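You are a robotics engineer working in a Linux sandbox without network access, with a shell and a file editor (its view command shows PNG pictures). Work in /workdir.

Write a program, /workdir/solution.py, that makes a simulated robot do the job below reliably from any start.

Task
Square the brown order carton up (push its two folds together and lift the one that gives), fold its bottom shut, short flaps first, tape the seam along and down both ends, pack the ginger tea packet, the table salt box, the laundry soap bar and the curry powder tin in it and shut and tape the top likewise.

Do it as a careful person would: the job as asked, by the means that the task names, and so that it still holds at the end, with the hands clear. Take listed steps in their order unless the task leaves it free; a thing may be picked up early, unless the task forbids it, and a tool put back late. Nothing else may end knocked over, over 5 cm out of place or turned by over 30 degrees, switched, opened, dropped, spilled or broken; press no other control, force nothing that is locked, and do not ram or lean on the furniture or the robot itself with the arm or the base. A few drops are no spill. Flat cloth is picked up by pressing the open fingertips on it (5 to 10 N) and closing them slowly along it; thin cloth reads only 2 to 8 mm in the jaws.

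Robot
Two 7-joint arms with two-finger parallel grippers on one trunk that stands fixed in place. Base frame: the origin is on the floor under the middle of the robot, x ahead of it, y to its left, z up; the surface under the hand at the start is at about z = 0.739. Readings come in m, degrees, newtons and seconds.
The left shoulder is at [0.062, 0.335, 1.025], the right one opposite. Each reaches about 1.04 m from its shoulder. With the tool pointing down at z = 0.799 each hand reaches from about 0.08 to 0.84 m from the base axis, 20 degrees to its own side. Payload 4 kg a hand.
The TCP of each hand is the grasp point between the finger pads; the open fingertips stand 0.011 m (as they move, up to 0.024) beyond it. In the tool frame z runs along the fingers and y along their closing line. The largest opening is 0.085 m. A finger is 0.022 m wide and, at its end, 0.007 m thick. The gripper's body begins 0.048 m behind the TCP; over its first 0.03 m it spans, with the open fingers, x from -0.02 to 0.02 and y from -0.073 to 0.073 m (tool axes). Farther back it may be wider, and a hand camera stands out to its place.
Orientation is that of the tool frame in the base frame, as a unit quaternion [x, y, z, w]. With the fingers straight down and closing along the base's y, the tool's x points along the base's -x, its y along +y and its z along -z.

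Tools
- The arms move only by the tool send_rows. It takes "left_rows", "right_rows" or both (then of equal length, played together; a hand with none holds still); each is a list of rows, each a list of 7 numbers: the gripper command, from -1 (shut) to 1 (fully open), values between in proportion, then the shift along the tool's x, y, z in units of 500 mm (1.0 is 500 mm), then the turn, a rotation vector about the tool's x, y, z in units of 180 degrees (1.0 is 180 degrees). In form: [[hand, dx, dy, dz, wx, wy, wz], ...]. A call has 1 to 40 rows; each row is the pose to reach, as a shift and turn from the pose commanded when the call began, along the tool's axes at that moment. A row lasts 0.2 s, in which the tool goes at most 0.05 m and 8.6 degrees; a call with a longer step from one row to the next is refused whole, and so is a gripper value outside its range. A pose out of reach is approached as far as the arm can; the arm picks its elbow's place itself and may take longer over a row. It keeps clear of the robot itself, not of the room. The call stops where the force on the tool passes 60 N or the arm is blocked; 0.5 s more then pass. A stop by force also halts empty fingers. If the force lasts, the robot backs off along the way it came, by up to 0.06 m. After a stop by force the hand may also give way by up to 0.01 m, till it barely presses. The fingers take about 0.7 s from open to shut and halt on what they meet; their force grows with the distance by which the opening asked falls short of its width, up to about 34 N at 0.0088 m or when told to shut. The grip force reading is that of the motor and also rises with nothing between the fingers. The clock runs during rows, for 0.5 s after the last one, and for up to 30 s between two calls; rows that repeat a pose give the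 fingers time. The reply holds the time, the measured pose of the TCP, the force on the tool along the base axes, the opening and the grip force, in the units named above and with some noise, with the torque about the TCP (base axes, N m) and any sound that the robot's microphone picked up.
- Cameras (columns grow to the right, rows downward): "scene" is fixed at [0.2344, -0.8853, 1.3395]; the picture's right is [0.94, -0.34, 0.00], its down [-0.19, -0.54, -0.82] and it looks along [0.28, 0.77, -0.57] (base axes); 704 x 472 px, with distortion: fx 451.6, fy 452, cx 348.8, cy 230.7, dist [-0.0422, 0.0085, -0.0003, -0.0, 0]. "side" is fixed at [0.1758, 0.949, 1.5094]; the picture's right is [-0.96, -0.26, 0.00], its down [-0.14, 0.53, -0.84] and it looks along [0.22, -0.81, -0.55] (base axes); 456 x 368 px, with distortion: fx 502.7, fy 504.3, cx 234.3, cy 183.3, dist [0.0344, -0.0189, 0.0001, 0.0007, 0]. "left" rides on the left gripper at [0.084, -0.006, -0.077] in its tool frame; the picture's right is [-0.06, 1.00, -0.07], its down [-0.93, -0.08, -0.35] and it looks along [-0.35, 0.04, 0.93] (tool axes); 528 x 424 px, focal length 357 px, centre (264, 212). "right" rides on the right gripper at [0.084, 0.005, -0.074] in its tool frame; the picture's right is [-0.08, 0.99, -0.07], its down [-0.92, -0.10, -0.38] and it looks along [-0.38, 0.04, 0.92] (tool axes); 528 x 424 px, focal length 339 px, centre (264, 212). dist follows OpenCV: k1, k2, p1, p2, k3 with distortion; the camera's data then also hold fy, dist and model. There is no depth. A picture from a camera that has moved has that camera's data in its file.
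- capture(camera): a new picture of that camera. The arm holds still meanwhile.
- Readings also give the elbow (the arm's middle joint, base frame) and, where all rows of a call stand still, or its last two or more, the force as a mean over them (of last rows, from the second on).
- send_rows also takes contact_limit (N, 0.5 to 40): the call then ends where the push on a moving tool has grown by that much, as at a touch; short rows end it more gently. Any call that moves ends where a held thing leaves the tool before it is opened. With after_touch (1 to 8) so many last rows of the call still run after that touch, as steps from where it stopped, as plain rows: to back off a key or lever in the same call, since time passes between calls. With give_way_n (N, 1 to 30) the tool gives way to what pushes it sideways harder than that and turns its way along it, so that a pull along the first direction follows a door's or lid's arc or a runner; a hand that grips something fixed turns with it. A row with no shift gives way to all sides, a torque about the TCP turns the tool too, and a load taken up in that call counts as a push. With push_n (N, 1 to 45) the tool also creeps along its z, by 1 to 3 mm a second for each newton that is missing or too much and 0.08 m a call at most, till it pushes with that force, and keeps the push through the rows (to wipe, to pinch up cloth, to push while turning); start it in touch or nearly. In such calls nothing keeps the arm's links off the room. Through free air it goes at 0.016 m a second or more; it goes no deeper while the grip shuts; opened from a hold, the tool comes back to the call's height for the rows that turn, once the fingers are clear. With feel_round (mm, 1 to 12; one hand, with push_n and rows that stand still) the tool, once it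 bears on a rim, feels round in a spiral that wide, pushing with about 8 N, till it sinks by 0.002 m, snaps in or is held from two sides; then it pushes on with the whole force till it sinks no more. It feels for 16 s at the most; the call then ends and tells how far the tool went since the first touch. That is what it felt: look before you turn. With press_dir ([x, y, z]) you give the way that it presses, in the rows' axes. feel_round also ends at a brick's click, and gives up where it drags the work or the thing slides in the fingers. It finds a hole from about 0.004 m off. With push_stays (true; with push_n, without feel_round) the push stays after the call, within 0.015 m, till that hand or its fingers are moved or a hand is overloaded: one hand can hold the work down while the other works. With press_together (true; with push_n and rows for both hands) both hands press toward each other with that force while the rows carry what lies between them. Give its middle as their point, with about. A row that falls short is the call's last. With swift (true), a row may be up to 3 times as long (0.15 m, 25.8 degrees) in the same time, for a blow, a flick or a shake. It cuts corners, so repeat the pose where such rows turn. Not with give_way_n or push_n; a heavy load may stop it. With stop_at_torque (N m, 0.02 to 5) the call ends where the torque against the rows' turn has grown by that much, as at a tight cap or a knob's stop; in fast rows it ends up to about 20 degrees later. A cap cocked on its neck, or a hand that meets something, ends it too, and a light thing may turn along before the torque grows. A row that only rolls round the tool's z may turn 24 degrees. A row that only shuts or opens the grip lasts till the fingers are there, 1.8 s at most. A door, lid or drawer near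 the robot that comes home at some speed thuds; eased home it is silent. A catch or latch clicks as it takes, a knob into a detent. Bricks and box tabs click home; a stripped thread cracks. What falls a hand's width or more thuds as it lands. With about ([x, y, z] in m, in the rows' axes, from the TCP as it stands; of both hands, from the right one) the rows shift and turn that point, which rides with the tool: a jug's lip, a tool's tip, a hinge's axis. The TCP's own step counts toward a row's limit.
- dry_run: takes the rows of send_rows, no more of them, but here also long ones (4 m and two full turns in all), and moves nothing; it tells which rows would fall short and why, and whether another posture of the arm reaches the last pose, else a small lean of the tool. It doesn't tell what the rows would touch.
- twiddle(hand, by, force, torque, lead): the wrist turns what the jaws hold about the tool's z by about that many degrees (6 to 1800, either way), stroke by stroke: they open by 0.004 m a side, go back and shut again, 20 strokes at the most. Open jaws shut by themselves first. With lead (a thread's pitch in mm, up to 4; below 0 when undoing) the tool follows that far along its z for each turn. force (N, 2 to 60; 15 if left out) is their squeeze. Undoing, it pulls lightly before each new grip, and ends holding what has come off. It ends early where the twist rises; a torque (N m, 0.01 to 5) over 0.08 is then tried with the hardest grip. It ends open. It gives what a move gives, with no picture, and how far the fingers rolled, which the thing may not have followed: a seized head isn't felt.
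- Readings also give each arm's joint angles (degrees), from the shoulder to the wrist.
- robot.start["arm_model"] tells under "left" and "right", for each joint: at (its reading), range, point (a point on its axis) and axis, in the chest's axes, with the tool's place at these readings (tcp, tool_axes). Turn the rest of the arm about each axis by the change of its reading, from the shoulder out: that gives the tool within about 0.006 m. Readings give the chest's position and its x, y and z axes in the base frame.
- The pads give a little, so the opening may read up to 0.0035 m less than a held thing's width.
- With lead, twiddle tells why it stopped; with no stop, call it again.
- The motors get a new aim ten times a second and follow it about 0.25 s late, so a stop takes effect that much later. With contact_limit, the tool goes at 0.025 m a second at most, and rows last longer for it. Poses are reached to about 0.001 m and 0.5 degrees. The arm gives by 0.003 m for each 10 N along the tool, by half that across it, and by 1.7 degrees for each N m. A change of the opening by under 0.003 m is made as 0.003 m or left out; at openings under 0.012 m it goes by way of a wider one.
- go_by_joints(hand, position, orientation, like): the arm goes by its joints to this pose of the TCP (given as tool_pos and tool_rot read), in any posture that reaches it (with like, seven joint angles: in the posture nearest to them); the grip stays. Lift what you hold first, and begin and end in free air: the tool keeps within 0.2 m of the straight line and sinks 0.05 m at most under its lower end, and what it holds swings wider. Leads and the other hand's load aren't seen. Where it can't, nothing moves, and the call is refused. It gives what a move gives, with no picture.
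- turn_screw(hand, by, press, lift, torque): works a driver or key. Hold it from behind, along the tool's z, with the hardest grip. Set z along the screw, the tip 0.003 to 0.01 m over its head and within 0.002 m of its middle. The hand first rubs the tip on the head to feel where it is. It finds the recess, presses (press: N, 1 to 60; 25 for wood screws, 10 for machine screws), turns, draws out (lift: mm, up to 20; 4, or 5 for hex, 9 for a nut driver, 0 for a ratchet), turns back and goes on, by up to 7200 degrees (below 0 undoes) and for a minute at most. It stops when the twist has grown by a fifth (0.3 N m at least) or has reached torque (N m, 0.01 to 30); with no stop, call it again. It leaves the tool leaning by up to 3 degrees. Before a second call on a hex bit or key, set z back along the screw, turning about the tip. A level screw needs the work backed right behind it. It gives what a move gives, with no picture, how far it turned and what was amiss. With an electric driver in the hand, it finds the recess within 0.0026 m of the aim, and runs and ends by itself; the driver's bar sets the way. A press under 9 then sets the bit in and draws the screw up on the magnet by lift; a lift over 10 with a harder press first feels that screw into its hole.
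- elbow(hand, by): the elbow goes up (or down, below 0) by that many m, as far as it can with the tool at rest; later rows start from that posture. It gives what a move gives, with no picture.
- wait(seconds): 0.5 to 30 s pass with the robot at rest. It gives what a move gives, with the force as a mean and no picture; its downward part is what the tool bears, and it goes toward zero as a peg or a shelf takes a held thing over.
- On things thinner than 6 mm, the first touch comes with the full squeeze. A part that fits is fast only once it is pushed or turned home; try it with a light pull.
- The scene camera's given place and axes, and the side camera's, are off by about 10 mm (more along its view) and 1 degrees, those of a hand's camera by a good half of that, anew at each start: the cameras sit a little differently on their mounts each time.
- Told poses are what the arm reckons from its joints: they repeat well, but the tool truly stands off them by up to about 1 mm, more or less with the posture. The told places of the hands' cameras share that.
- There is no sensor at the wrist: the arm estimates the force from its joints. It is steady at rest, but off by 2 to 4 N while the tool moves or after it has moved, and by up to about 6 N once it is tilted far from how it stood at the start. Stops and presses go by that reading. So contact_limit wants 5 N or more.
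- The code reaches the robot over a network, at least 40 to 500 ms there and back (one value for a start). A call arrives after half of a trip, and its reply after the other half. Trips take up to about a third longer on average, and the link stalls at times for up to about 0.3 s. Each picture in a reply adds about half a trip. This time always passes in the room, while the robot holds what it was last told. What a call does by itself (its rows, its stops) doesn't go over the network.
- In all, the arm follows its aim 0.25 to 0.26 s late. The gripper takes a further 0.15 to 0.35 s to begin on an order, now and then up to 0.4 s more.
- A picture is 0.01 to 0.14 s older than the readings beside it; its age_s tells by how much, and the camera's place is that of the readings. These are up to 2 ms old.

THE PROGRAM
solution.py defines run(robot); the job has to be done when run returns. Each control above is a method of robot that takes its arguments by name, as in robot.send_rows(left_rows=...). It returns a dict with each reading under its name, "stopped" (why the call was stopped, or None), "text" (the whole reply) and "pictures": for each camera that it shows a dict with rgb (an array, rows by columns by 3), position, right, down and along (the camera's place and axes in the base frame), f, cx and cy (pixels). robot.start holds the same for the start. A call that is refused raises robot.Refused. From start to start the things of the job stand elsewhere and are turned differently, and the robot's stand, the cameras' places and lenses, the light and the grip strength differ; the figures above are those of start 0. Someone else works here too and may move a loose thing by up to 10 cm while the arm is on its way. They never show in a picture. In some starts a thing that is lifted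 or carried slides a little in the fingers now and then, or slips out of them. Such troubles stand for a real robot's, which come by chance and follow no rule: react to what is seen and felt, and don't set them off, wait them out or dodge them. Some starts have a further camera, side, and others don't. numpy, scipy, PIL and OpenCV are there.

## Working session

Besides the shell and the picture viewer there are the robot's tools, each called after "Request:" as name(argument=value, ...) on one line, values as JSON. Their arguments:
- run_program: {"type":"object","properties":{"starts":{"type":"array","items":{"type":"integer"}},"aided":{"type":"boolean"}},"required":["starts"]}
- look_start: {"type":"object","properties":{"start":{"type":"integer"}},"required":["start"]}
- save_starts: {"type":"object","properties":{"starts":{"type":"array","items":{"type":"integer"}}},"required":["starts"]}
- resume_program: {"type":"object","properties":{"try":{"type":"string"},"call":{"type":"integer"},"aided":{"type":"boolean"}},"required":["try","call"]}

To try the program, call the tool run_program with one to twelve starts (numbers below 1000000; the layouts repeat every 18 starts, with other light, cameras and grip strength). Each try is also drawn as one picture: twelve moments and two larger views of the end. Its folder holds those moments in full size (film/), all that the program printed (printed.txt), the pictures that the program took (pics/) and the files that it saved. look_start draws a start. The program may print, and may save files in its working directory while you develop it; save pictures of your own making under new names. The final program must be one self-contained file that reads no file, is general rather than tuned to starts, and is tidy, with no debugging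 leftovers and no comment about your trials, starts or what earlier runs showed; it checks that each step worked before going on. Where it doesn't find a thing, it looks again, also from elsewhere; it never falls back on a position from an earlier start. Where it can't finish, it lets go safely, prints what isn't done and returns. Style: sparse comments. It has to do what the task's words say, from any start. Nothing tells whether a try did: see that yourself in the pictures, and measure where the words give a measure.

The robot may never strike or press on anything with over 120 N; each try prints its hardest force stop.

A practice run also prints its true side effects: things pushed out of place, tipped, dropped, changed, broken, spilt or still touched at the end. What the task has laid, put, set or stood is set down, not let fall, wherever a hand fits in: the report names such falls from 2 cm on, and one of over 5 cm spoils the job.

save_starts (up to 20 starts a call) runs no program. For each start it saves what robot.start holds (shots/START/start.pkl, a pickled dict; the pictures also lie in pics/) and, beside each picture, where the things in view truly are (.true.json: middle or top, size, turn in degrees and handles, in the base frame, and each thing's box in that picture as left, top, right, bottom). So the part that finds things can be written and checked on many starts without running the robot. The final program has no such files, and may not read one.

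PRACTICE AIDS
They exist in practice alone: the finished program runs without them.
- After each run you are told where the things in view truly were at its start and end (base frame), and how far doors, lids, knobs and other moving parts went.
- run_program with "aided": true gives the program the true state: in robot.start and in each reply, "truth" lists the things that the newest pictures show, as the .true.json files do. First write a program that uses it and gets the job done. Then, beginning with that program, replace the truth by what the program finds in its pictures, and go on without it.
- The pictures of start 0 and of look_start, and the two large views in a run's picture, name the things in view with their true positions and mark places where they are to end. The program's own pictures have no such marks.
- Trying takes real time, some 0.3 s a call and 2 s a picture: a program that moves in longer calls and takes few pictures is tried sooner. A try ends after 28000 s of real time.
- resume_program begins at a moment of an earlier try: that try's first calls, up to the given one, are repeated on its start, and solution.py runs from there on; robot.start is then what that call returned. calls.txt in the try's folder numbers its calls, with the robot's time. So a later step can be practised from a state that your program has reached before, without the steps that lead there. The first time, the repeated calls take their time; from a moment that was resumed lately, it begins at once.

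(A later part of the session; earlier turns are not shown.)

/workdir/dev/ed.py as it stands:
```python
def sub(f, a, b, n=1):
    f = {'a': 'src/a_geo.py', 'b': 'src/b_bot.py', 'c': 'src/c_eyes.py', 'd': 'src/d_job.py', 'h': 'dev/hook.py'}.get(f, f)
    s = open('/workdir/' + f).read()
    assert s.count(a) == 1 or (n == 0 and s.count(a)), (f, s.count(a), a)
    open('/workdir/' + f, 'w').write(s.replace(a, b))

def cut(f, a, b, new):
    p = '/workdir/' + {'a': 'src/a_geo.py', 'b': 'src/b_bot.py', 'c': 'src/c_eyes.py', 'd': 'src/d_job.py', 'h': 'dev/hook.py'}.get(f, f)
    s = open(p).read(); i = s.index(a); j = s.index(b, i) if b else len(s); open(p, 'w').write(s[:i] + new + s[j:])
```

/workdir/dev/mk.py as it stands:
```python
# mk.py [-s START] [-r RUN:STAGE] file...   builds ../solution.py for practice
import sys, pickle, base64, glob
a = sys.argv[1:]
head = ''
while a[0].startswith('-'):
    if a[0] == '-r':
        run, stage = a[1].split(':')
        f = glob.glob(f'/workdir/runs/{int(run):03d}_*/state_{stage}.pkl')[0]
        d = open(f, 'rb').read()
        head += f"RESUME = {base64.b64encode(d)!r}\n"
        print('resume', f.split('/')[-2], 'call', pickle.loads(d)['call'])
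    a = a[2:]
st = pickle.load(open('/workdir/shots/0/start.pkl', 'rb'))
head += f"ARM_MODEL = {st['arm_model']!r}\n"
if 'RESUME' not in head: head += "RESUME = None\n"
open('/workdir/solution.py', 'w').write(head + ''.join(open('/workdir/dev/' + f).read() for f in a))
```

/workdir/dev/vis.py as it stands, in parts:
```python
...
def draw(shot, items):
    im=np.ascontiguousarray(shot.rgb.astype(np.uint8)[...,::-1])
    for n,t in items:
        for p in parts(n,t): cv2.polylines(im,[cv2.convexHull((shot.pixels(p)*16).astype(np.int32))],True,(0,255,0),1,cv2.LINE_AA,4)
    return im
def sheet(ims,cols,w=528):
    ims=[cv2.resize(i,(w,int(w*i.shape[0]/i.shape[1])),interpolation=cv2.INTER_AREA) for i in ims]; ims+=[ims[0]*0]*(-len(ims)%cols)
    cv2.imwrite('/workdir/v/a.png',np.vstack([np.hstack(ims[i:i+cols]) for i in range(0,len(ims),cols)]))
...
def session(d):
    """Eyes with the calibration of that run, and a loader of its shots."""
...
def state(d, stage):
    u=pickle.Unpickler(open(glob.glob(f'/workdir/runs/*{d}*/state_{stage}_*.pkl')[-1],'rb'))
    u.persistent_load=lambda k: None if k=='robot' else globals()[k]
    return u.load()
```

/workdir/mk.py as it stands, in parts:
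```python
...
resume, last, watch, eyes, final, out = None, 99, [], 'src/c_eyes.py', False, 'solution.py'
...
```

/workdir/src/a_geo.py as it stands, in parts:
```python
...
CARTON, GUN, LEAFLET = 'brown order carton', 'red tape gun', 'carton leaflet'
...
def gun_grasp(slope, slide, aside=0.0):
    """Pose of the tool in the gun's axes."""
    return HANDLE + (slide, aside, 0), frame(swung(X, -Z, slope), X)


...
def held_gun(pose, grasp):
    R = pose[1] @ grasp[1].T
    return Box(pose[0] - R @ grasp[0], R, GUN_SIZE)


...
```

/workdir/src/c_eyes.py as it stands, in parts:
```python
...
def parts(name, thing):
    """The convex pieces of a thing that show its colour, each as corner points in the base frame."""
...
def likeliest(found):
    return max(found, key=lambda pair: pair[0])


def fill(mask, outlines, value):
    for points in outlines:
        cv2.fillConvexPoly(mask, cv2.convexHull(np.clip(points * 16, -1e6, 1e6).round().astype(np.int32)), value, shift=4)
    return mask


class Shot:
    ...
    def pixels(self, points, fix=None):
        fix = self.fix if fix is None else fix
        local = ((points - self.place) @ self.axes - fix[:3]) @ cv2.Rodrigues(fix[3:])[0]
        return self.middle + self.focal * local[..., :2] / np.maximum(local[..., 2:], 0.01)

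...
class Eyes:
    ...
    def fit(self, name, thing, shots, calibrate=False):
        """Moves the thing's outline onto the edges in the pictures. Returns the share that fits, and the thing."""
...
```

```bash
cd /workdir && cat src/c_eyes.py
```

```text
TEA, SALT, SOAP = list(GOODS)[:3]
# log(red / green), log(green / blue) and their spreads
COLOURS = {CARTON: (0.23, 0.32, 0.09, 0.12), TEA: (0.53, 0.70, 0.10, 0.25), SALT: (0.02, 0.03, 0.08, 0.10),
           SOAP: (0.10, 0.75, 0.09, 0.18), GUN: (0.80, 0.10, 0.17, 0.14)}
PAPER = (0.05, 0.1)
HINT, MATCH, SURE = 0.3, 0.5, 0.78
SLANTS = (-12, 0, 12, 25, 40)
VIEW_DISTANCE = {CARTON: 0.44, GUN: 0.38, LEAFLET: 0.5}
LOOKOUTS = [('left', 0.45, 0.15), ('right', 0.5, -0.35), ('left', 0.7, 0.2), ('right', 0.75, -0.25),
            ('right', 0.6, -0.65), ('left', 0.35, 0.4)]


def cuboid(centre, size):
    return np.array(centre) + np.array(list(itertools.product((-0.5, 0.5), repeat=3))) * size


def parts(name, thing):
    """The convex pieces of a thing that show its colour, each as corner points in the base frame."""
    if name == CARTON:
        quads = thing.panels()
        normals = np.cross(quads[:, 1] - quads[:, 0], quads[:, 2] - quads[:, 1])[:, None]
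        normals *= SKIN / np.linalg.norm(normals, axis=2, keepdims=True)
        local = np.concatenate([quads + normals, quads - normals], 1)
    elif name == GUN:
        local = grip, hub = cuboid(*GUN_GRIP), HUB + [swung(X, Y, deg) * HUB_RADIUS for deg in range(0, 360, 10)]
        if thing.R[2, 2] < -0.9:
            local = np.minimum(grip, (PLATE_CORNER[0], 1, 1)), np.maximum(hub * [1, 1, -1], (-1, PLATE_CORNER[1], -1))
    else:
        local = [cuboid((0, 0, 0), 2 * thing.half)]
    return [thing.centre + points @ thing.R.T for points in local]


def likeliest(found):
    return max(found, key=lambda pair: pair[0])


def fill(mask, outlines, value):
    for points in outlines:
        cv2.fillConvexPoly(mask, cv2.convexHull(np.clip(points * 16, -1e6, 1e6).round().astype(np.int32)), value, shift=4)
    return mask


class Shot:
    """A picture of a hand camera, sorted by colour. `fix` corrects the camera's place and axes, `tint` its colours."""

    def __init__(self, picture, fix, tint):
        self.rgb, self.fix = picture['rgb'].astype(np.float32), fix
        self.place = np.array(picture['position'])
        self.axes = np.column_stack([picture[k] for k in ('right', 'down', 'along')])
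        self.focal, self.middle = picture['f'], np.array([picture['cx'], picture['cy']]) - 0.5
        tone = np.log(cv2.GaussianBlur(self.rgb, (0, 0), 0.8) + 8)
        self.light, self.hue = tone.mean(2), -np.diff(tone, axis=2) - tint
        bluish = (self.hue[..., 0] < -0.1) & (self.hue.sum(2) < -0.15)
        bluish |= bluish.mean() < 0.02
        table = (*np.minimum(np.median(self.hue[bluish], 0), (-0.17, 0.07)), 0.09, 0.11)
        label = np.argmin([(((self.hue - c[:2]) / c[2:]) ** 2).sum(2) for c in (*COLOURS.values(), table)], 0)
        label[self.light < 3.2] = -1
        masks = self.masks = {name: label == k for k, name in enumerate((*COLOURS, 'table'))}
        white = np.maximum(3.7, self.light - np.linalg.norm(self.hue - PAPER, axis=2))
        masks[LEAFLET] = white > cv2.blur(white, (121, 121)) + 0.05
        masks[TIN] = ~(masks[GUN] | masks[TEA] | masks[SOAP])
        brighter = self.light - np.median(self.light[bluish])
        masks[CARTON] |= masks[TEA] | masks[SALT] & (brighter < 0) & (self.hue.sum(2) > 0.15)   # tape, and shade
        masks[SALT] &= brighter > 0.2
        masks['table'] &= brighter > -0.5
        top = np.argwhere(cv2.erode(np.uint8(masks['table']), np.ones((5, 5))))[:, ::-1]
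        self.over_table = fill(np.zeros(label.shape, np.float32), [top] * (len(top) > 0), 1)

    def mask(self, name):
        size = 3 if name in (CARTON, LEAFLET) else 7
        mask = cv2.morphologyEx(np.uint8(self.masks[name]), cv2.MORPH_CLOSE, np.ones((size, size)))
        if name == LEAFLET:
            cv2.drawContours(mask, cv2.findContours(mask, cv2.RETR_EXTERNAL, cv2.CHAIN_APPROX_SIMPLE)[0], -1, 1, -1)
        return np.float32(mask) * 2 - 1

    def tint(self):
        """How far the brown card in the picture is off its colour."""
        off, tint = self.hue[self.light > 4.3] - COLOURS[CARTON][:2], np.zeros(2)
        for window in (0.17, 0.1, 0.06):
            card = off[np.abs(off - tint).max(1) < window]
            if len(card) > 0.03 * self.light.size:
                tint = np.median(card, 0)
        return tint

    def erase(self, name, pieces):
        covered = fill(np.zeros(self.light.shape, np.uint8), map(self.pixels, pieces), 1)
        self.masks[name] &= cv2.dilate(covered, np.ones((5, 5))) == 0

    def pixels(self, points, fix=None):
        fix = self.fix if fix is None else fix
        local = ((points - self.place) @ self.axes - fix[:3]) @ cv2.Rodrigues(fix[3:])[0]
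        return self.middle + self.focal * local[..., :2] / np.maximum(local[..., 2:], 0.01)

    def cast(self, points, height):
        eye = self.place + self.axes @ self.fix[:3]
        return eye + (points - eye) * (height - eye[2]) / (points[..., 2:] - eye[2])

    def at(self, image, pixels):
        return cv2.remap(image, pixels.astype(np.float32), None, cv2.INTER_LINEAR)

    def plan(self, image, centre, reach, cell):
        """The image laid out on a level grid round that point, and the grid."""
        span = np.arange(-round(reach / cell), round(reach / cell) + 1) * cell
        grid = centre + span[:, None, None] * X + span[None, :, None] * Y
        return self.at(image, self.pixels(grid)), grid

    def match(self, name, thing, reach, yaws):
        """Score (1 is a full match) and pose of the best overlap of the thing's outline with its colour."""
        if name == TIN and thing.R[2, 2] > 0.5:
            return self.match_lid(thing, reach)
        size = np.linalg.norm(thing.half) * 1.5 + 0.02
        cell = size / 50
        seen, grid = self.plan(self.mask(name), thing.centre, reach + size, cell)
        far = np.linalg.norm(grid - thing.centre, axis=2) > reach
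        found = []
        for yaw in yaws:
            turned = thing.but(R=turn(Z, yaw) @ thing.R)
            outlines = [(self.cast(p, thing.centre[2]) - thing.centre)[:, 1::-1] / cell + 50 for p in parts(name, turned)]
            inside = fill(np.zeros((101, 101), np.float32), outlines, 1)
            rim = cv2.dilate(inside, np.ones((11, 11))) - inside
            score = cv2.filter2D(seen, -1, 0.65 * inside / inside.sum() - 0.35 * rim / rim.sum()) - 9 * far
            found.append((score.max(), turned.but(centre=grid.reshape(-1, 3)[score.argmax()])))
        return likeliest(found)

    def match_lid(self, tin, reach):
        """The tin is known by the rings on its lid."""
        top = tin.centre + Z * tin.half[2]
        light, grid = self.plan(self.light, top, reach, 0.001)
        coloured = 1 - self.plan(np.float32(self.masks[TIN]), top, reach, 0.001)[0]
        dx, dy = np.gradient(light)
        slope = (dx + 1j * dy) ** 2 / (dx * dx + dy * dy + 0.03 ** 2)
        span = np.arange(-28, 29)
        spoke = span[:, None] + 1j * span
        rings = np.exp(2j * np.angle(spoke)) * (np.abs(np.abs(spoke) - 20) < 6.5)
        score = (cv2.filter2D(slope.real, -1, rings.real) + cv2.filter2D(slope.imag, -1, rings.imag)) / np.abs(rings).sum()
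        score = 2 * score - 2 * cv2.blur(coloured, (35, 35))
        return score.max(), tin.but(centre=grid.reshape(-1, 3)[score.argmax()] - Z * tin.half[2])

    def edges(self, name, thing, window, fix):
        """Points on the thing's outline (as blends of two corners), their normals, where the picture has the edge,
        and how many such points there ought to be."""
        outlines = [self.pixels(p, fix) for p in parts(name, thing)]
        corners = np.concatenate(outlines)
        samples, first = [], 0
        for points in outlines:
            hull = cv2.convexHull(points.astype(np.float32), returnPoints=False)[:, 0] + first
            first += len(points)
            for i, j in zip(hull, np.roll(hull, -1)):
                n = min(int(np.linalg.norm(corners[j] - corners[i]) / 4), 150)
                samples += [(i, j, (k + 0.5) / n) for k in range(n)]
        i, j, s = (np.array(column) for column in zip(*samples))
        run = corners[j] - corners[i]
        at = corners[i] + run * s[:, None]
        normal = run[:, ::-1] * [1, -1] / np.linalg.norm(run, axis=1, keepdims=True)
        free = fill(np.ones(self.light.shape, np.float32), outlines, 0)
        outer = (self.at(free, at[:, None] + normal[:, None] * [[2], [5]]) > 0.99).all(1)
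        plain = np.float32(self.masks['table'] | self.masks[name])
        hidden = (self.at(plain, at[:, None] + normal[:, None] * [[-5], [5]]) < 0.5).all(1)
        beyond = self.at(self.over_table * (self.light > 3.6), at[:, None] + normal[:, None] * [[5], [8]])
        hidden |= (beyond < 0.5).all(1)
        offsets = np.arange(-window - 4, window + 5)
        colour = self.at(self.mask(name), at[:, None] + normal[:, None] * offsets[:, None])
        drop = cv2.filter2D(colour, -1, np.array([[1.0] * 4 + [0] + [-1] * 4]) / 8)[:, 4:-4]
        best = (drop - 0.01 * np.abs(offsets[4:-4])).argmax(1)
        at = at + normal * (best - window)[:, None]
        across = self.at(self.rgb, at[:, None] + normal[:, None] * np.arange(-3, 4)[:, None])
        step = across[:, :1] - across[:, -1:]
        share = np.clip(((across - across[:, -1:]) * step).sum(2) / ((step ** 2).sum(2) + 1), 0, 1)
        at += normal * (share.sum(1, keepdims=True) - 3.5)
        keep = outer & (drop.max(1) > 0.75)
        return i[keep], j[keep], s[keep, None], normal[keep], at[keep], (outer * (1 - 0.7 * (hidden & ~keep))).sum()


class Eyes:
    def __init__(self, bot):
        self.bot, self.things = bot, bot.things
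        self.fix = {h: np.zeros(6) for h in HANDS}
        self.tint = {h: np.zeros(2) for h in HANDS}
        self.seen, self.top, self.doubted = np.float32(0), None, np.zeros(3)
        self.overview, self.latest, self.otherwise, self.mount = [], [], [], {}
        for h in HANDS:
            (p, R), shot = bot.pose(h), Shot(bot.robot.start['pictures'][h], self.fix[h], self.tint[h])
            self.mount[h] = R.T @ (shot.place - p), R.T @ shot.axes

    def shoot(self, h, balance=False):
        picture = self.bot.robot.capture(camera=h)['pictures'][h]
        if balance:
            self.tint[h] = Shot(picture, self.fix[h], 0).tint()
        return Shot(picture, self.fix[h], self.tint[h])

    def viewpoint(self, h, target, distance, slant, veer, roll):
        away = swung(X, Y, heading(target - self.bot.arm[h].shoulder) - veer * self.bot.arm[h].side)
        along = swung(-Z, away, slant)
        place, axes = self.mount[h]
        R = turn(along, roll) @ frame(along, np.cross(away, Z)) @ turn(X, -3) @ axes.T
        return target - along * distance - R @ place, R

    def view(self, h, target, distance, slants=SLANTS, rolls=(-60, 0, 60)):
        bot, veers = self.bot, (20, 45) if min(slants) > 0 else (0, 30)

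        def awkward(option):
            pose = self.viewpoint(h, target, distance, *option)
            return bot.rate({**bot.aim, h: pose}, margin=0.06) + 0.2 * angle(pose[1], bot.aim[h][1]) + 3 * abs(option[0])

        pose = self.viewpoint(h, target, distance, *min(itertools.product(slants, veers, rolls), key=awkward))
        bot.travel({h: pose}, WIDE)

    def park(self, *hands):
        poses = {h: self.viewpoint(h, np.array([0.58, 0.17 if h == 'left' else -0.47, 0.74]), 0.6, -4, 0, 0) for h in hands}
        self.bot.travel({h: pose for h, pose in poses.items() if not within(pose, self.bot.aim[h], 0.01)}, WIDE)

    def fit(self, name, thing, shots, calibrate=False):
        """Moves the thing's outline onto the edges in the pictures. Returns the share that fits, and the thing."""
        spread = np.array([0.03, 0.03, 15, 10, 10, 10] + ([0.005] * 3 + [0.01] * 3) * 2 * calibrate)

        def model(x):
            moved = {'centre': thing.centre + [x[0], x[1], 0], 'R': turn(Z, x[2]) @ thing.R}
            if name == CARTON and thing.corner > 20:
                moved['corner'] = thing.corner + x[3]
                moved['folds'] = [np.add(fold, x[4:6] * (fold[1] < 80 and end * thing.R[2, 2] > 0.5))
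                                  for end, fold in zip((-1, 1), thing.folds)]
            return thing.but(**moved)

        def fixes(x):
            return [shot.fix + (x[6:12] if shot.fix is self.fix['left'] else x[12:]) if calibrate else shot.fix
                    for shot in shots]

        def misfit(x):
            corners = np.concatenate(parts(name, model(x)))
            gaps = []
            for shot, fix, (i, j, s, normal, at, _) in zip(shots, fixes(x), edges):
                uv = shot.pixels(corners, fix)
                gaps.append(((uv[i] + (uv[j] - uv[i]) * s - at) * normal).sum(1))
            return np.concatenate(gaps)

        x = np.zeros(len(spread))
        for window in (16, 8, 4, 3):
            edges = [shot.edges(name, model(x), window, fix) for shot, fix in zip(shots, fixes(x))]
            for _ in range(3):
                weight = 0.5 / np.hypot(1, misfit(x) * 4 / window)
                x = least_squares(lambda y: np.r_[misfit(y * spread) * weight, y], x / spread, max_nfev=3).x * spread
        slack = np.clip(0.8 / thing.distance(shots[0].place), 2, 5 if name == CARTON else 2)
        share = (np.abs(misfit(x)) < slack).sum() / max(20, sum(e[-1] for e in edges))
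        if calibrate and share > MATCH:
            self.fix['left'] += x[6:12]
            self.fix['right'] += x[12:]
        fitted = model(x)
        # Flaps that are nearly down hardly show in the outline.
        return share, fitted.folded(90, 90) if name == CARTON and fitted.lean() > 68 else fitted

    def shapes(self, name):
        """The ways in which a thing can lie on the table."""
        table = self.bot.table
        if name == CARTON:
            return [self.things.get(CARTON) or Carton(Z * (table + FLAT_MIDDLE), frame(X, Y), 2), *self.otherwise]
        if name == LEAFLET:
            return [Box(Z * (table + 0.132), frame(swung(Z, X, 29.5), X), (0.002, 0.42, 0.303))]
        if name == GUN:
            return [Box(Z * (table + GUN_SIZE[2] / 2), R, GUN_SIZE) for R in (np.eye(3), turn(Y, -4) @ turn(X, 180))]
        a, b, c = GOODS[name]
        sizes = [(a, b, c), (a, c, b), (b, c, a)][:1 if name == TIN else 3]
        return [Box(Z * (table + size[2] / 2), np.eye(3), size) for size in sizes]

    def seek(self, name, shape, shots, near=None):
        """Score and rough pose of the best match in these pictures, near a place or anywhere."""
        yaws = {CARTON: range(-48, 49, 8), LEAFLET: range(-32, 33, 8), GUN: range(0, 360, 8)}.get(name, range(0, 180, 12))
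        found = []
        for shot in shots:
            middle = shot.cast(shot.place + shot.axes[:, 2], shape.centre[2]) if near is None else near
            thing = shape.but(centre=np.r_[middle[:2], shape.centre[2]])
            thing = shot.match(name, thing, 0.45 if near is None else 0.14, yaws)[1]
            for _ in range(2):
                score, thing = shot.match(name, thing, 0.05, range(-6, 7, 2))
            found.append((score, thing))
        return likeliest(found)

    def hide_others(self, name, shots):
        """The tape roll, the leaflet and its stand, and the carton have colours like those of the goods."""
        for big in self.things.keys() & {CARTON, GUN, LEAFLET} - {name} if name != CARTON else ():
            thing = self.things[big]
            pieces = parts(big, thing)
            if big == GUN:
                pieces = [thing.centre + cuboid(ROLL, (0.11, 0.11, 0.06)) @ thing.R.T]
            if big == LEAFLET:
                pieces = [np.r_[pieces[0], (pieces[0] + thing.R[:, 0] * 0.06) * [1, 1, 0] + Z * self.bot.table]]
            for shot in shots:
                shot.erase(name, pieces)

    def locate(self, name, shapes, shots, near):
        rough = [self.seek(name, shape, shots, near) for shape in shapes]
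        fine = [self.fit(name, thing, shots) if score > HINT and name != TIN else (score, thing) for score, thing in rough]
        return fine[np.argmax([a[0] / 2 + b[0] for a, b in zip(rough, fine)])]

    def hints(self, name, shots):
        self.hide_others(name, shots)
        for _ in range(3):
            score, thing = likeliest(self.seek(name, shape, shots) for shape in self.shapes(name)[:2])
            if score < HINT:
                return
            if self.top.distance(thing.centre) < 0:
                yield thing
            for shot in shots:
                shot.erase(name, parts(name, thing))

    def leads(self, name):
        """Guesses at the thing's pose: where it was, then what is seen from other places over the table."""
        if name in self.things:
            yield self.things[name]
        elif name == LEAFLET:
            yield self.shapes(name)[0].but(centre=self.things[CARTON].centre + [0.33, 0, 0.13])
        else:
            yield from self.hints(name, self.overview)
        for h, x, y in LOOKOUTS:
            self.park(other(h))
            self.view(h, np.array([x, y, self.bot.table]), 0.58)
            self.chart([self.shoot(h)])
            yield from self.hints(name, self.overview)

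    def inspect(self, name, lead, hands):
        """Looks at a thing from near by, and follows it if it is not where the lead has it."""
        slants = (35, 45) if name == LEAFLET else (25, 35) if len(hands) == 2 else SLANTS
        for _ in range(3):
            for h in hands:
                self.view(h, lead.centre, VIEW_DISTANCE.get(name, 0.25), slants)
            self.latest = [self.shoot(h) for h in hands]
            self.hide_others(name, self.latest)
            score, thing = self.locate(name, self.shapes(name), self.latest, lead.centre)
            if score < HINT or np.linalg.norm((thing.centre - lead.centre)[:2]) < 0.04:
                return score, thing
            lead = thing
        return 0, None

    def find(self, name, hands=HANDS):
        score, thing = MATCH, None
        for lead in self.leads(name):
            score, thing = likeliest([(score, thing), self.inspect(name, lead, hands)])
            if score > (MATCH if name == CARTON else SURE):
                break
        require(thing, f'the {name} is not to be seen')
        self.things[name] = thing
        if name == CARTON:
            self.otherwise = []
        return thing

    def confirm(self, name, hands):
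        """Checks, from where the hands are now, that nobody has moved the thing since it was found."""
        known, shots = self.things[name], [self.shoot(h) for h in hands]
        score, thing = self.seek(name, known, shots, known.centre) if name == TIN else self.fit(name, known, shots)
        found_again = np.linalg.norm(known.centre - self.doubted) < 0.004
        if (score < MATCH or np.linalg.norm(thing.centre - known.centre) > 0.008) and not found_again:
            self.doubted = known.centre
            raise Trouble(f'the {name} has moved')

    def shows(self, name):
        """Whether the latest pictures have the thing about where it is thought to be."""
        return any(shot.match(name, self.things[name], 0.05, range(0, 180, 12))[0] > HINT for shot in self.latest)

    def gun_in_hand(self, guess):
        """Slope and slide of the right hand's grasp on the tape gun, from the rim of its red hub."""
        shot = self.shoot('right')
        core = cv2.morphologyEx(shot.light + shot.hue[..., 0] / 2, cv2.MORPH_BLACKHAT, np.ones((25, 25))) > 0.3
        red = cv2.medianBlur(np.uint8((shot.hue[..., 0] - shot.hue[..., 1] > 0.35) & ~core), 9)
        blobs = sorted(cv2.findContours(red, cv2.RETR_EXTERNAL, cv2.CHAIN_APPROX_SIMPLE)[0], key=cv2.contourArea)
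        hub = fill(np.zeros_like(red), blobs[-1:], 1)
        depth = cv2.distanceTransform(hub, cv2.DIST_L2, 0) - cv2.distanceTransform(1 - hub, cv2.DIST_L2, 0)

        def misfit(x):
            rim = parts(GUN, held_gun(self.bot.pose('right'), gun_grasp(*x)))[1]
            return map_coordinates(depth, shot.pixels(rim).T[::-1], float, order=1)

        fitted = least_squares(misfit, [*guess, 0], x_scale=(1, 0.001, 0.001))
        return fitted.x[:2] if np.count_nonzero(fitted.fun) > 7 and np.abs(fitted.fun).max() < 6 else np.array(guess)

    def chart(self, shots):
        """Adds what these pictures show of the table top, and fits a rectangle to it."""
        self.overview, middle, cell = shots, np.array([0.6, -0.15, self.bot.table]), 0.005
        for shot in shots:
            self.seen = np.maximum(self.seen, shot.plan(np.float32(shot.masks['table']), middle, 160 * cell, cell)[0])
        require(self.seen.any(), 'the table is not to be seen')

        def profiles(yaw):
            turned = cv2.warpAffine(self.seen, cv2.getRotationMatrix2D((160, 160), -yaw, 1), self.seen.shape)
            return np.array([turned.sum(1), turned.sum(0)])

        yaw = max(range(-25, 26), key=lambda deg: (np.diff(profiles(deg)) ** 2).sum())
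        low, high = np.transpose([np.flatnonzero(p > 0.25 * p.max())[[0, -1]] - 160 for p in profiles(yaw)]) * cell
        self.top = Box(middle + turn(Z, yaw) @ [*(low + high) / 2, 0], turn(Z, yaw), (*(high - low), 2))

    def look_round(self):
        self.park(*HANDS)
        self.chart([self.shoot(h, balance=CARTON not in self.things) for h in HANDS])

    def calibrate(self):
        """Views of the flat carton from far and near, turned two ways, tell how the cameras sit on the hands."""
        flat, shots = self.things[CARTON], []
        for h in HANDS:
            self.park(other(h))
            corner = flat.centre + flat.R @ [0.13 * self.bot.arm[h].side, 0, -0.07]
            for roll, (target, distance) in itertools.product((-70, 70), ((flat.centre, 0.44), (corner, 0.21))):
                self.view(h, target, distance, rolls=(roll,))
                shots.append(self.shoot(h, balance=distance > 0.4))
        share, _ = self.fit(CARTON, self.seek(CARTON, flat, shots[::2], flat.centre)[1], shots, calibrate=True)
        require(share > MATCH, 'the views of the carton do not agree')
```

```bash
cd /workdir && cat dev/vis.py && sed -n 300,382p src/d_job.py && grep -n "GUN droop" -B12 runs/067_start246/*/log.txt runs/067_start246/log.txt 2>/dev/null | head -30 | cut -c1-200
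```

```text
import sys, pickle, glob, os, time, subprocess
sys.path.insert(0,'/workdir/dev')
subprocess.run(['/workdir/mk.py','-o','dev/_vis.py'])
exec(compile(open('/workdir/dev/_vis.py').read(),'/workdir/dev/_vis.py','exec'))
from lay import things
from rect import load
class R0:
    def __init__(s,n): s.start=pickle.load(open(f'/workdir/shots/{n}/start.pkl','rb')); s.T={}
def draw(shot, items):
    im=np.ascontiguousarray(shot.rgb.astype(np.uint8)[...,::-1])
    for n,t in items:
        for p in parts(n,t): cv2.polylines(im,[cv2.convexHull((shot.pixels(p)*16).astype(np.int32))],True,(0,255,0),1,cv2.LINE_AA,4)
    return im
def sheet(ims,cols,w=528):
    ims=[cv2.resize(i,(w,int(w*i.shape[0]/i.shape[1])),interpolation=cv2.INTER_AREA) for i in ims]; ims+=[ims[0]*0]*(-len(ims)%cols)
    cv2.imwrite('/workdir/v/a.png',np.vstack([np.hstack(ims[i:i+cols]) for i in range(0,len(ims),cols)]))
def labels(shot):
    im=np.zeros(shot.rgb.shape,np.uint8)
    for n,c in (('table',(90,60,0)),(CARTON,(60,110,160)),(TEA,(0,120,255)),(SOAP,(0,255,255)),(SALT,(255,255,255)),(GUN,(0,0,255))):
        if n in shot.masks: im[shot.masks[n]]=c
    return im

import re
def session(d):
    """Eyes with the calibration of that run, and a loader of its shots."""
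    d=glob.glob('/workdir/runs/*'+d+'*')[-1]; log=open(d+'/log.txt').read()
    r=R0(17); r.calls=0; e=Eyes(Bot(r))
    m=re.search(r'calibrated \S+ (\[.*?\]) (\[.*?\]).*tint \[(.*?)\]',log); t=np.array(m[3].split(),float)
    for k,h in enumerate(HANDS):
        f=np.array(eval(m[k+1])); e.fix[h]=np.r_[f[:3]/1000,np.radians(f[3:])]; e.tint[h]=t[2*k:2*k+2]
    e.bot.table=float(re.search(r'table ([\d.]+)',log)[1])
    e.first,e.top=pickle.load(open(d+'/first.pkl','rb'))
    def shot(n):
        h,T,p=pickle.load(open(f'{d}/shot_{n:03d}.pkl','rb')); s=Shot(p,e.fix[h],e.tint[h]); s.T=T; return s
    return e,shot,sorted(int(f[:-4].split('_')[-1]) for f in glob.glob(d+'/shot_*.pkl'))

def state(d, stage):
    u=pickle.Unpickler(open(glob.glob(f'/workdir/runs/*{d}*/state_{stage}_*.pkl')[-1],'rb'))
    u.persistent_load=lambda k: None if k=='robot' else globals()[k]
    return u.load()
        bot.grip(**SHUT)
        self.expect(carton.but(centre=goal, R=turn(Z, yaw) @ carton.R, corner=90))
        try:
            require(all(bot.gap(h) > 0.002 for h in HANDS), 'the fingers missed a flap')
            bot.move(carry, pace=0.015, deg=5)
        finally:
            bot.grip(**jaw)
        bot.move(leave)

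    def stance(self):
        """The way that the tape runs along the standing carton, and the way to the robot's left across it."""
        seam = self.carton.R[:, 0] * np.sign(self.carton.R[:, 0] @ self.seam)
        return seam, np.cross(seam, Z)

    def seal(self):
        self.taped[self.carton.upper] = False
        self.achieve(self.return_gun, self.gun_is_back)
        if self.carton.lean() < 25:
            self.fold_short_flaps()
        self.fold_long_flaps()
        self.tape()
        self.taped[self.carton.upper] = True
        self.put(*self.taken['right'])

    def fold_short_flaps(self):
        """Ends with the open right hand holding both of them down."""
        bot, carton = self.bot, self.carton
        seam, left = self.stance()

        def short(R, out, fold, reach, aside, **fingers):
            hinge = carton.centre + out * HALF_LENGTH + Z * SHORT_HINGE + aside
            return on_flap(R, hinge, out, fold, reach, **fingers)

        def motion(camera, lean, slant, veer):
            spanning = frame(-swung(Z, -left, lean), -left * camera)
            outer = -np.sign(spanning[:, 1] @ seam)
            leaning = frame(-swung(Z, swung(seam, left, veer), slant), seam)

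            def at(near, far):
                return {'left': short(leaning, seam, near, np.interp(near, [0, 55], [0.055, 0.03]), -left * 0.03),
                        'right': short(spanning, -seam, far, 0.058, -left * 0.02, gap=OPEN, finger=outer)}

            folding = [at(max(fold, 1.5 * fold), min(fold, 44)) for fold in range(-16, 65, 8)]
            closing = [at(96, fold) for fold in range(54, 95, 10)]
            gone = {**closing[-1], 'left': shifted(closing[-1]['left'], leaning[:, 2] * -0.12)}
            return [raised(at(-25, -25), 0.07), at(-25, -25)], folding, closing, [gone]

        jaw = {'left': 0, 'right': OPEN}
        phases = near, folding, closing, gone = bot.best(motion, (1, -1), (0, 8), (25, 35), (20, 35, 55), jaw=jaw)
        bot.travel(sum(phases, []), jaw)
        bot.move(near)
        self.eyes.otherwise = [carton.folded(60, 0)]
        bot.move(folding, pace=0.012, hold=2)
        bot.insist('left', folding[-1])
        bot.move(only('right', closing), pace=0.012, hold=2)
        bot.insist('right', closing[-1])
        bot.move(only('left', gone))
        bot.insist('right', closing[-1])
        require(within(bot.pose('right'), closing[-1]['right'], 0.007), 'the short flaps do not go down')

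    def fold_long_flaps(self):
        """Ends with the left hand on the seam, holding both of them down."""
        bot, carton = self.bot, self.carton
        seam, left = self.stance()

        def motion(h, lean, cant, camera):
            out = left * bot.arm[h].side
            hinge = carton.centre + out * HALF_WIDTH + Z * LONG_HINGE
            R = frame(-swung(swung(Z, out, lean), -seam, cant), swung(out, -Z, lean) * camera)
            folding = [on_flap(R, hinge, out, -8, 0.055)]
            start = shifted(folding[0], out * 0.077 - Z * 0.011)
            for fold in range(0, 91, 10):
                # Bearing down on the flap's edge, rather than pushing its face, keeps the carton from tipping.
                on_edge = fold < 90 - lean
                reach = np.interp(fold, [0, 10, 60, 90], [FLAP, 0.072, 0.072, 0.065]) - (0 if on_edge else 0.015)
                point = hinge + swung(Z, -out, fold) * reach + swung(out, Z, fold) * SKIN
                folding.append((point - R @ [camera * (-0.004 if on_edge else 0.011), 0, tip_length(0)], R))
            phases = [shifted(start, Z * 0.06), start], folding + [shifted(folding[-1], -Z * HOLD_DOWN)]
            return [[{**bot.aim, h: pose} for pose in phase] for phase in phases]

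        self.eyes.otherwise = [carton.folded(70, 5), carton.folded(90, 50)]
        for h in HANDS:
            phases = bot.best(motion, [h], (25, 35, 45), (0, 8, 16), (1, -1), jaw={h: 0})
runs/067_start246/log.txt-172-166 476s fold_long_flaps:bot.move({'right': shifted(bot.aim   |r F[0 0 2] gap0 g18  
runs/067_start246/log.txt-173-167 482s tape:travel   |r F[ 1 -3  1] gap85 g0 q[ 10  11 -11  71 -12  82  35]  
runs/067_start246/log.txt-174-168 483s tape:travel   |r F[1 1 0] gap85 g0 q[ 10  11 -11  71 -13  83  36]  
runs/067_start246/log.txt-175-   find 169 s73 f87 brown orde err [-0.8  0.7 -1.2] dy-0.5 corner 90.2 folds [90. 90.  0.  0.] | rbf:90 fbf:90 bbf:88 rw:90 lbf:90 ftf:-4 btf:4 [0.477, -0.002, 0.858] y-1
runs/067_start246/log.txt-176-170 488s tape:travel   |r F[0 0 2] gap85 g0 q[-26  31   4  71 -24  77  78]  
runs/067_start246/log.txt-177-171 488s tape:travel   |r F[ 3 -1  1] gap85 g0 q[-26  30   5  71 -24  76  77]  
runs/067_start246/log.txt-178-   find 172 s80 s46 f98 f20 red tape g at [ 0.623 -0.464  0.76 ] y-26 moved [ 0. -0.] 0
runs/067_start246/log.txt-179-173 493s seize:travel   |r F[0 1 2] gap50 g0 q[  0  44  25  83 -20  58   3]  
runs/067_start246/log.txt-180-   confirm 174 red tape g f74/1
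runs/067_start246/log.txt-181-175 498s seize:bot.move(take, pace=0.015, contact   |r F[1 2 2] gap50 g0  
runs/067_start246/log.txt-182-176 501s seize:bot.grip(**{h: squeeze})   |r F[1 0 3] gap22 g22  
runs/067_start246/log.txt-183-178 505s lift:self.bot.move([raised(take, z) for   |r F[ 2  0 -4] gap22 g22 d[-2  0 -1]  
runs/067_start246/log.txt:184:   GUN droop 0.0 slide 0 bias [-2.5  0.5] true: nose -17.1 centre [  6.  -0. -11.]
runs/067_start246/log.txt-185-   !! way tape 1430 rS288q6=111@18/30
runs/067_start246/log.txt-186-180 511s tape:travel   |r F[-4  2  1] gap22 g22 q[ -1  68  -9  33 -79 105 -74]  
runs/067_start246/log.txt-187-181 512s tape:travel   |r F[-3  2  0] gap22 g22 q[ -1  68  -9  34 -79 105 -74]  
runs/067_start246/log.txt:188:   GUN droop 0.0 slide 0 bias [-2.5  0.5] true: nose -20.7 centre [  7.  -1. -14.]
runs/067_start246/log.txt-189-183 514s tape:travel   |r F[-3  2  0] gap22 g22 q[ -1  68  -9  34 -79 105 -74]  
runs/067_start246/log.txt:190:   GUN droop 0.0 slide 0 bias [-2.5  0.5] true: nose -20.7 centre [  6.  -1. -14.]
--
runs/067_start246/log.txt-237-221 614s fold_long_flaps:bot.move(folding, pace=0.012, hold   |r F[-4 -2 26] gap0 g12 d[-1  2 14]  
runs/067_start246/log.txt-238-222 618s fold_long_flaps:bot.move([{'left': shifted(bot.aim   |l F[-1  3 20] gap0 g12 d[ 1  0 13]  
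runs/067_start246/log.txt-239-223 621s fold_long_flaps:bot.move({'right': shifted(bot.aim   |r F[-1  0  2] gap0 g17  
runs/067_start246/log.txt-240-224 626s tape:travel   |r F[2 0 1] gap85 g0 q[ 16  10  -3  71 -15  83  37]  
runs/067_start246/log.txt-241-   find 225 s74 f86 brown orde err [-1.1  0.1 -1.2] dy-0.5 corner 90.0 folds [90. 90.  0.  0.] | rbf:90 fbf:90 bbf:88 rw:89 lbf:90 btf:6 [0.477, 0.001, 0.858] y-160.0 t90
runs/067_start246/log.txt-242-226 630s tape:travel   |r F[0 0 2] gap85 g0 q[-22  31  13  71 -29  78  81]  
runs/067_start246/log.txt-243-   find 227 s81 s46 f99 f65 red tape g at [ 0.627 -0.466  0.76 ] y-26 moved [ 0. -0.] 0
runs/067_start246/log.txt-244-228 635s seize:travel   |r F[3 1 1] gap50 g0 q[  3  45  32  82 -25  60   8]  
runs/067_start246/log.txt-245-   confirm 229 red tape g f69/1
runs/067_start246/log.txt-246-230 640s seize:bot.move(take, pace=0.015, contact   |r F[1 0 2] gap50 g0  
```

```bash
cd /workdir && cat > /tmp/g.py <<'E'
exec(open('/workdir/dev/vis.py').read())
e,shot,ns=session('067_start246')
print(ns)
ims=[]
for n in (177,179,182,232,234,237):
    if n not in ns: continue
    s=shot(n)
    core = cv2.morphologyEx(s.light + s.hue[..., 0] / 2, cv2.MORPH_BLACKHAT, np.ones((25, 25))) > 0.3
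    red = cv2.medianBlur(np.uint8((s.hue[..., 0] - s.hue[..., 1] > 0.35) & ~core), 9)
    im=draw(s,[])
    cv2.drawContours(im,cv2.findContours(red, cv2.RETR_EXTERNAL, cv2.CHAIN_APPROX_SIMPLE)[0],-1,(0,255,0),1)
    cv2.putText(im,str(n),(5,20),0,0.7,(255,255,255),2)
    ims.append(im)
sheet(ims,3,400)
E
python3 /tmp/g.py; grep -n "def gun_grasp" -B3 -A28 src/a_geo.py; grep -n "^GRASPS\|^HUB\|^HANDLE\|^ROLL\|^BUTT\|^GUN" src/a_geo.py
```

```text
[3, 4, 11, 13, 15, 17, 20, 22, 24, 26, 28, 29, 31, 33, 35, 37, 40, 42, 44, 46, 49, 50, 52, 55, 65, 67, 77, 79, 91, 92, 100, 101, 104, 105, 123, 124, 136, 137, 147, 148, 169, 172, 174, 177, 179, 182, 184, 207, 208, 210, 213, 214, 225, 227, 229, 232, 234, 236, 238, 275, 276, 279, 283, 284, 295, 296, 308, 309, 319, 320, 328, 329, 331, 334, 344, 345, 347, 351, 361, 362, 364, 368, 379, 380, 382, 386, 398, 399, 403, 404, 427, 430, 432, 435, 437, 439, 441, 476, 477, 479, 482, 483]
154-    return range(0, 360, 20 if name == TIN else 180)
155-
156-
157:def gun_grasp(slope, slide, aside=0.0):
158-    """Pose of the tool in the gun's axes."""
159-    return HANDLE + (slide, aside, 0), frame(swung(X, -Z, slope), X)
160-
161-
162-def gun_spheres(grasp):
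163-    return [(*(grasp[1].T @ (p - grasp[0])), radius) for *p, radius in GUN_SPHERES]
164-
165-
166-def held_gun(pose, grasp):
167-    R = pose[1] @ grasp[1].T
168-    return Box(pose[0] - R @ grasp[0], R, GUN_SIZE)
169-
170-
171-def wielded(steps, grasp, offset=0):
172-    """Turns steps that give the pose of the gun's roller into steps of the right hand."""
173-    return [{**step, 'right': carried(grasp, ROLLER, *shifted(step['right'], offset))} for step in steps]
174-
175-
176-class Box:
177-    def __init__(self, centre, R, size):
178-        self.centre, self.R, self.half = np.array(centre, float), R, np.array(size) / 2
179-
180-    def but(self, **changes):
181-        return Box(**{'centre': self.centre, 'R': self.R, 'size': 2 * self.half, **changes})
182-
183-    def spine(self):
184-        return self.centre + np.outer((-1, 0, 1), self.R[:, 0] * (self.half[0] - self.half[1]))
185-
34:GUN_SIZE = (0.307, 0.125, 0.058)
35:HANDLE = np.array([-0.034, -0.018, 0.0])    # held right behind the roll, or the nose droops
36:GRASPS = (95, 0), (90, 0), (80, -0.003), (70, -0.007)    # slopes, and slides that keep the fingertips off the roll
37:GUN_GRIP = (-0.087, -0.018, 0.0), (0.132, 0.020, 0.030)
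38:BUTT, PLATE_CORNER = np.array([-0.125, -0.018, 0.0]), (-0.037, 0.024)
39:ROLL = np.array([0.036, 0.009, 0.0])
40:HUB, HUB_RADIUS = ROLL + Z * 0.025, 0.037
41:ROLLER, ROLLER_RADIUS = np.array([0.1415, -0.050, 0.0]), 0.012
42:GUN_SPHERES = [(0.036, 0.009, 0, 0.056), (0.13, -0.04, 0, 0.03), (0.09, -0.03, 0, 0.035), (-0.135, -0.018, 0, 0.022),
53:ROLLER_GIVE = 0.0065
```

View /workdir/v/a.png

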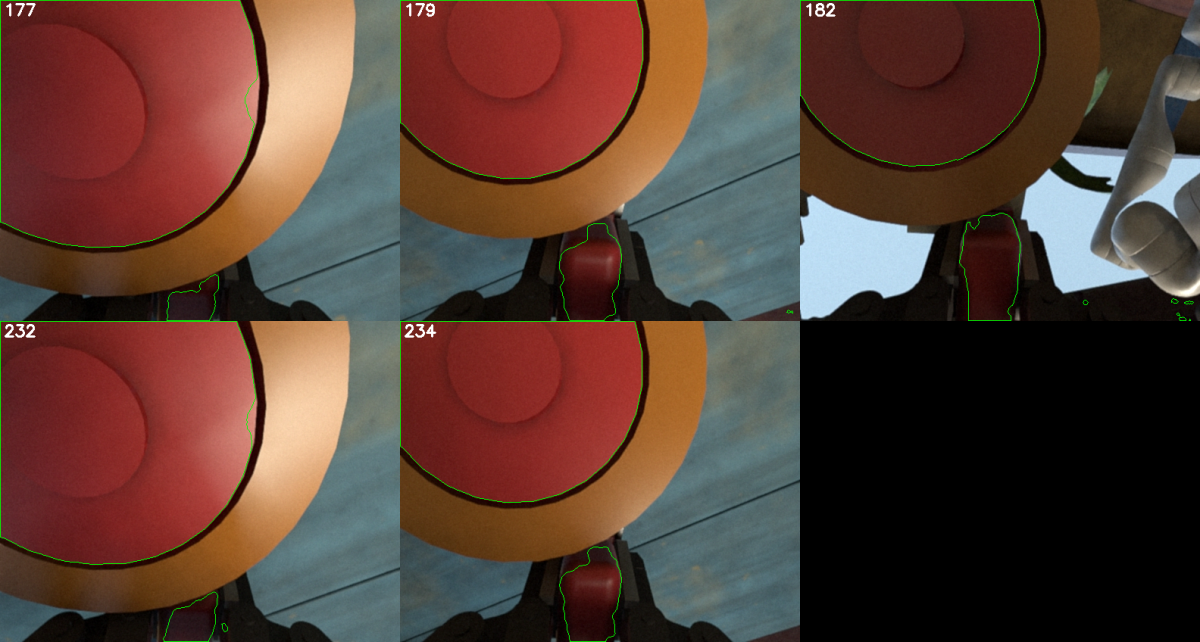

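```bash
cd /workdir && cat > /tmp/g2.py <<'E'
exec(open('/workdir/dev/vis.py').read())
e,shot,ns=session('067_start246')
_,_,job=state('067_start246',7)
mount=job.eyes.mount['right']
for n in (177,179,182,234):
    s=shot(n)
    R=s.axes@mount[1].T; p=s.place-R@mount[0]
    core = cv2.morphologyEx(s.light + s.hue[..., 0] / 2, cv2.MORPH_BLACKHAT, np.ones((25, 25))) > 0.3
    red = cv2.medianBlur(np.uint8((s.hue[..., 0] - s.hue[..., 1] > 0.35) & ~core), 9)
    blobs = sorted(cv2.findContours(red, cv2.RETR_EXTERNAL, cv2.CHAIN_APPROX_SIMPLE)[0], key=cv2.contourArea)
    hub = fill(np.zeros_like(red), blobs[-1:], 1)
    depth = cv2.distanceTransform(hub, cv2.DIST_L2, 0) - cv2.distanceTransform(1 - hub, cv2.DIST_L2, 0)
    def misfit(x):
        rim = parts(GUN, held_gun((p,R), gun_grasp(*x)))[1]
        return map_coordinates(depth, s.pixels(rim).T[::-1], float, order=1)
    for d in (0,-8,-16):
        f = least_squares(misfit, [87.5+d,0.0005+d*0.0005, 0], x_scale=(1, 0.001, 0.001))
        print(n,d,(f.x*[1,1000,1000]).round(1),np.count_nonzero(f.fun),np.abs(f.fun).max().round(1), f.nfev, round(held_gun((p,R), gun_grasp(*f.x)).R[2,2],2))
E
python3 /tmp/g2.py
```

```text
177 0 [87.8  0.7 -0.5] 16 2.9 10 1.0
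177 -8 [87.8  0.7 -0.5] 16 2.9 9 1.0
177 -16 [87.8  0.7 -0.5] 16 2.9 13 1.0
179 0 [65.8 -0.1  2.9] 23 139.0 31 0.91
179 -8 [70.8 -7.5 -0.6] 17 1.6 11 0.94
179 -16 [70.8 -7.5 -0.6] 17 1.6 9 0.94
182 0 [60.3  0.9  2.7] 27 120.3 30 -0.49
182 -8 [66.7 -9.2 -0.5] 17 1.5 17 -0.39
182 -16 [66.6 -9.1 -0.5] 18 3.0 7 -0.4
234 0 [65.8  1.2  3.2] 25 162.7 28 0.91
234 -8 [70.4 -6.5 -0.6] 17 1.3 11 0.94
234 -16 [70.5 -6.5 -0.6] 17 1.3 11 0.94
```

```bash
cd /workdir && python3 - <<'E'
exec(open('dev/ed.py').read())
sub('c', """        fitted = least_squares(misfit, [*guess, 0], x_scale=(1, 0.001, 0.001))
        return fitted.x[:2] if np.count_nonzero(fitted.fun) > 7 and np.abs(fitted.fun).max() < 6 else np.array(guess)
""", """        fits = [least_squares(misfit, [guess[0] - droop, guess[1] - droop / 2000, 0], x_scale=(1, 0.001, 0.001))
                for droop in (0, 8, 16, 24, -8, -16)]
        found = [(-np.abs(fit.fun).max(), fit.x[:2]) for fit in fits if np.count_nonzero(fit.fun) > 7]
        return likeliest([(-6, np.array(guess)), *found])[1]
""")
E
grep -n "fits = " -A4 src/c_eyes.py; grep -n "=====" runs/067_start246/log.txt | head -20; sed -n 191,236p runs/067_start246/log.txt | cut -c1-170
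```

```text
373:        fits = [least_squares(misfit, [guess[0] - droop, guess[1] - droop / 2000, 0], x_scale=(1, 0.001, 0.001))
374-                for droop in (0, 8, 16, 24, -8, -16)]
375-        found = [(-np.abs(fit.fun).max(), fit.x[:2]) for fit in fits if np.count_nonzero(fit.fun) > 7]
376-        return likeliest([(-6, np.array(guess)), *found])[1]
377-
1:===== 0 find the things call 0 cpu 1
42:===== 1 move the goods aside call 50 cpu 13
87:===== 2 draw the carton in call 92 cpu 16
97:===== 3 square the carton up call 101 cpu 17
123:===== 4 turn it bottom up call 124 cpu 20
138:===== 5 line it up call 137 cpu 21
150:===== 6 shut and tape the bottom call 148 cpu 23
314:===== 7 put the tape gun aside call 276 cpu 30
322:===== 8 turn it upright call 284 cpu 31
349:===== 9 line it up again call 309 cpu 34
361:===== 10 spread the top flaps call 320 cpu 35
371:===== 11 pack the goods call 329 cpu 37
446:===== 12 shut and tape the top call 404 cpu 43
540:===== 13 put the tape gun back call 477 cpu 46
546:===== 14 end call 483 cpu 47
185 518s roll_tape:begin(near, up, seam, 0.007)   |r F[-4  0  1] gap22 g22  
186 520s roll_tape:begin(near, up, seam, 0.007)   |r F[0 3 1] gap22 g21  
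   @ -7 3 - 0 0
187 521s roll_tape:begin(near, up, seam, 0.007)   |r F[2 1 0] gap22 g22 d[2 0 2]  
   @ -4 4 - 0 0
188 523s roll_tape:begin(near, up, seam, 0.007)   |r F[2 3 0] gap23 g22 d[2 0 1]  
   @ -2 5 - -1 0
189 524s roll_tape:begin(near, up, seam, 0.007)   |r F[2 4 1] gap23 g22 d[2 0 1]  
   @ 0 5 - 0 0
190 526s roll_tape:begin(near, up, seam, 0.007)   |r F[0 4 0] gap23 g22 d[2 0 1]  
   @ 1 5 - 1 0
191 527s roll_tape:begin(near, up, seam, 0.007)   |r F[1 5 0] gap23 g22 d[2 1 1]  
   @ 3 6 - 1 0
192 528s roll_tape:begin(near, up, seam, 0.007)   |r F[ 1  4 -1] gap23 g22 d[2 0 2]  
   @ 4 5 - 1 0
193 530s roll_tape:begin(near, up, seam, 0.007)   |r F[2 5 0] gap23 g22 d[2 1 2]  
   @ 5 6 - 1 -1
194 533s tape:bot.attempt([{'right': shifted(bot   |r F[-4  0  2] gap22 g22  
195 535s tape:bot.attempt({'left': shifted(bot.a   |l F[1 0 2] gap0 g18  
Setback: the tape does not stick
   !! way put 592 rS329q6=112@10/30
196 541s put:travel   |r F[ 2 -1 -1] gap22 g22 q[ -8  44  12  83 -10  54  -4]  
197 542s put:travel   |r F[ 0  1 -2] gap22 g22 q[ -8  44  12  84 -10  54  -4]  
198 546s put:bot.attempt(raised(place, -0.001),   |r F[2 1 3] gap22 g22 d[0 0 4] q[ -9  50  10  86 -12  45  -2] stopped in row 8 (right hand): the force on the tool chang
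199 548s let_go:bot.grip(**{h: opening})   |r F[3 1 3] gap50 g0  
200 550s let_go:bot.move(raised(place, height), pa   |r F[ 2  1 -1] gap50 g0  
201 553s withdraw:travel   |r F[ 2 -1  0] gap85 g0 q[-9 20 12 49 -7 94 -1]  
202 554s withdraw:travel   |r F[1 0 2] gap85 g0 q[-9 20 12 49 -7 94 -2]  
203 559s withdraw:travel   |l F[2 0 2] gap85 g0 q[13 22 -5 44  0 97  0]  
204 563s achieve:travel   |l F[-1  0  2] gap85 g0 q[-20  20 -27  83 -38  77  91]  
205 567s achieve:travel   |r F[-2 -3  3] gap85 g0 q[-22   9   0  97 -46  86 102]  
206 568s achieve:travel   |r F[ 0 -1  2] gap85 g0 q[-22   9   1  97 -46  86 101]  
   find 208 s88 s89 f78 f93 brown orde err [ 0.4 -0.8 -1.2] dy0.0 corner 89.7 folds [88. 51.  0.  0.] | fbf:52 bbf:51 rbf:87 lbf:87 rw:89 [0.474, 0.007, 0.858] y-160.0 t9
209 573s return_gun:travel   |r F[ 0 -1  3] gap85 g0 q[-26  43   8  48 -26  97 103]  
   find 210 s79 s46 f99 f65 red tape g err [ 0.7  0.  -0.4] dy0.1 moved [ 4. -2.] 0
211 575s achieve:travel   |l F[0 0 2] gap85 g0 q[-21  19 -27  84 -38  77  92]  
212 578s achieve:travel   |r F[-2 -2  3] gap85 g0 q[-22   9  -1  97 -46  86 101]  
   find 214 s88 f91 brown orde err [ 0.6 -0.9 -1.2] dy0.0 corner 89.8 folds [86. 52.  0.  0.] | bbf:51 fbf:52 rbf:87 lbf:87 rw:89 [0.474, 0.007, 0.858] y-160.0 t90 moved 
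   best fold_long_flaps motion [(1, ('left', 25, 8, 1))] 
215 587s fold_long_flaps:travel   |l F[ 1 -1  1] gap0 g16 q[  14   13    1  100  -29   62 -108]  
216 589s fold_long_flaps:bot.move(near)   |l F[ 0 -1  2] gap0 g16  
217 596s fold_long_flaps:bot.move(folding, pace=0.012, hold   |l F[-1 -2 23] gap0 g12 d[ 1 -3 14]  
218 599s fold_long_flaps:bot.move({'right': shifted(bot.aim   |r F[-2 -2  1] gap85 g0  
   best fold_long_flaps motion [(1, ('right', 25, 0, 1))] 
219 605s fold_long_flaps:travel   |r F[ 1 -1  1] gap0 g17 q[  7  35  20  67 -33  94 -57]  
220 607s fold_long_flaps:bot.move(near)   |r F[1 1 2] gap0 g17  
```

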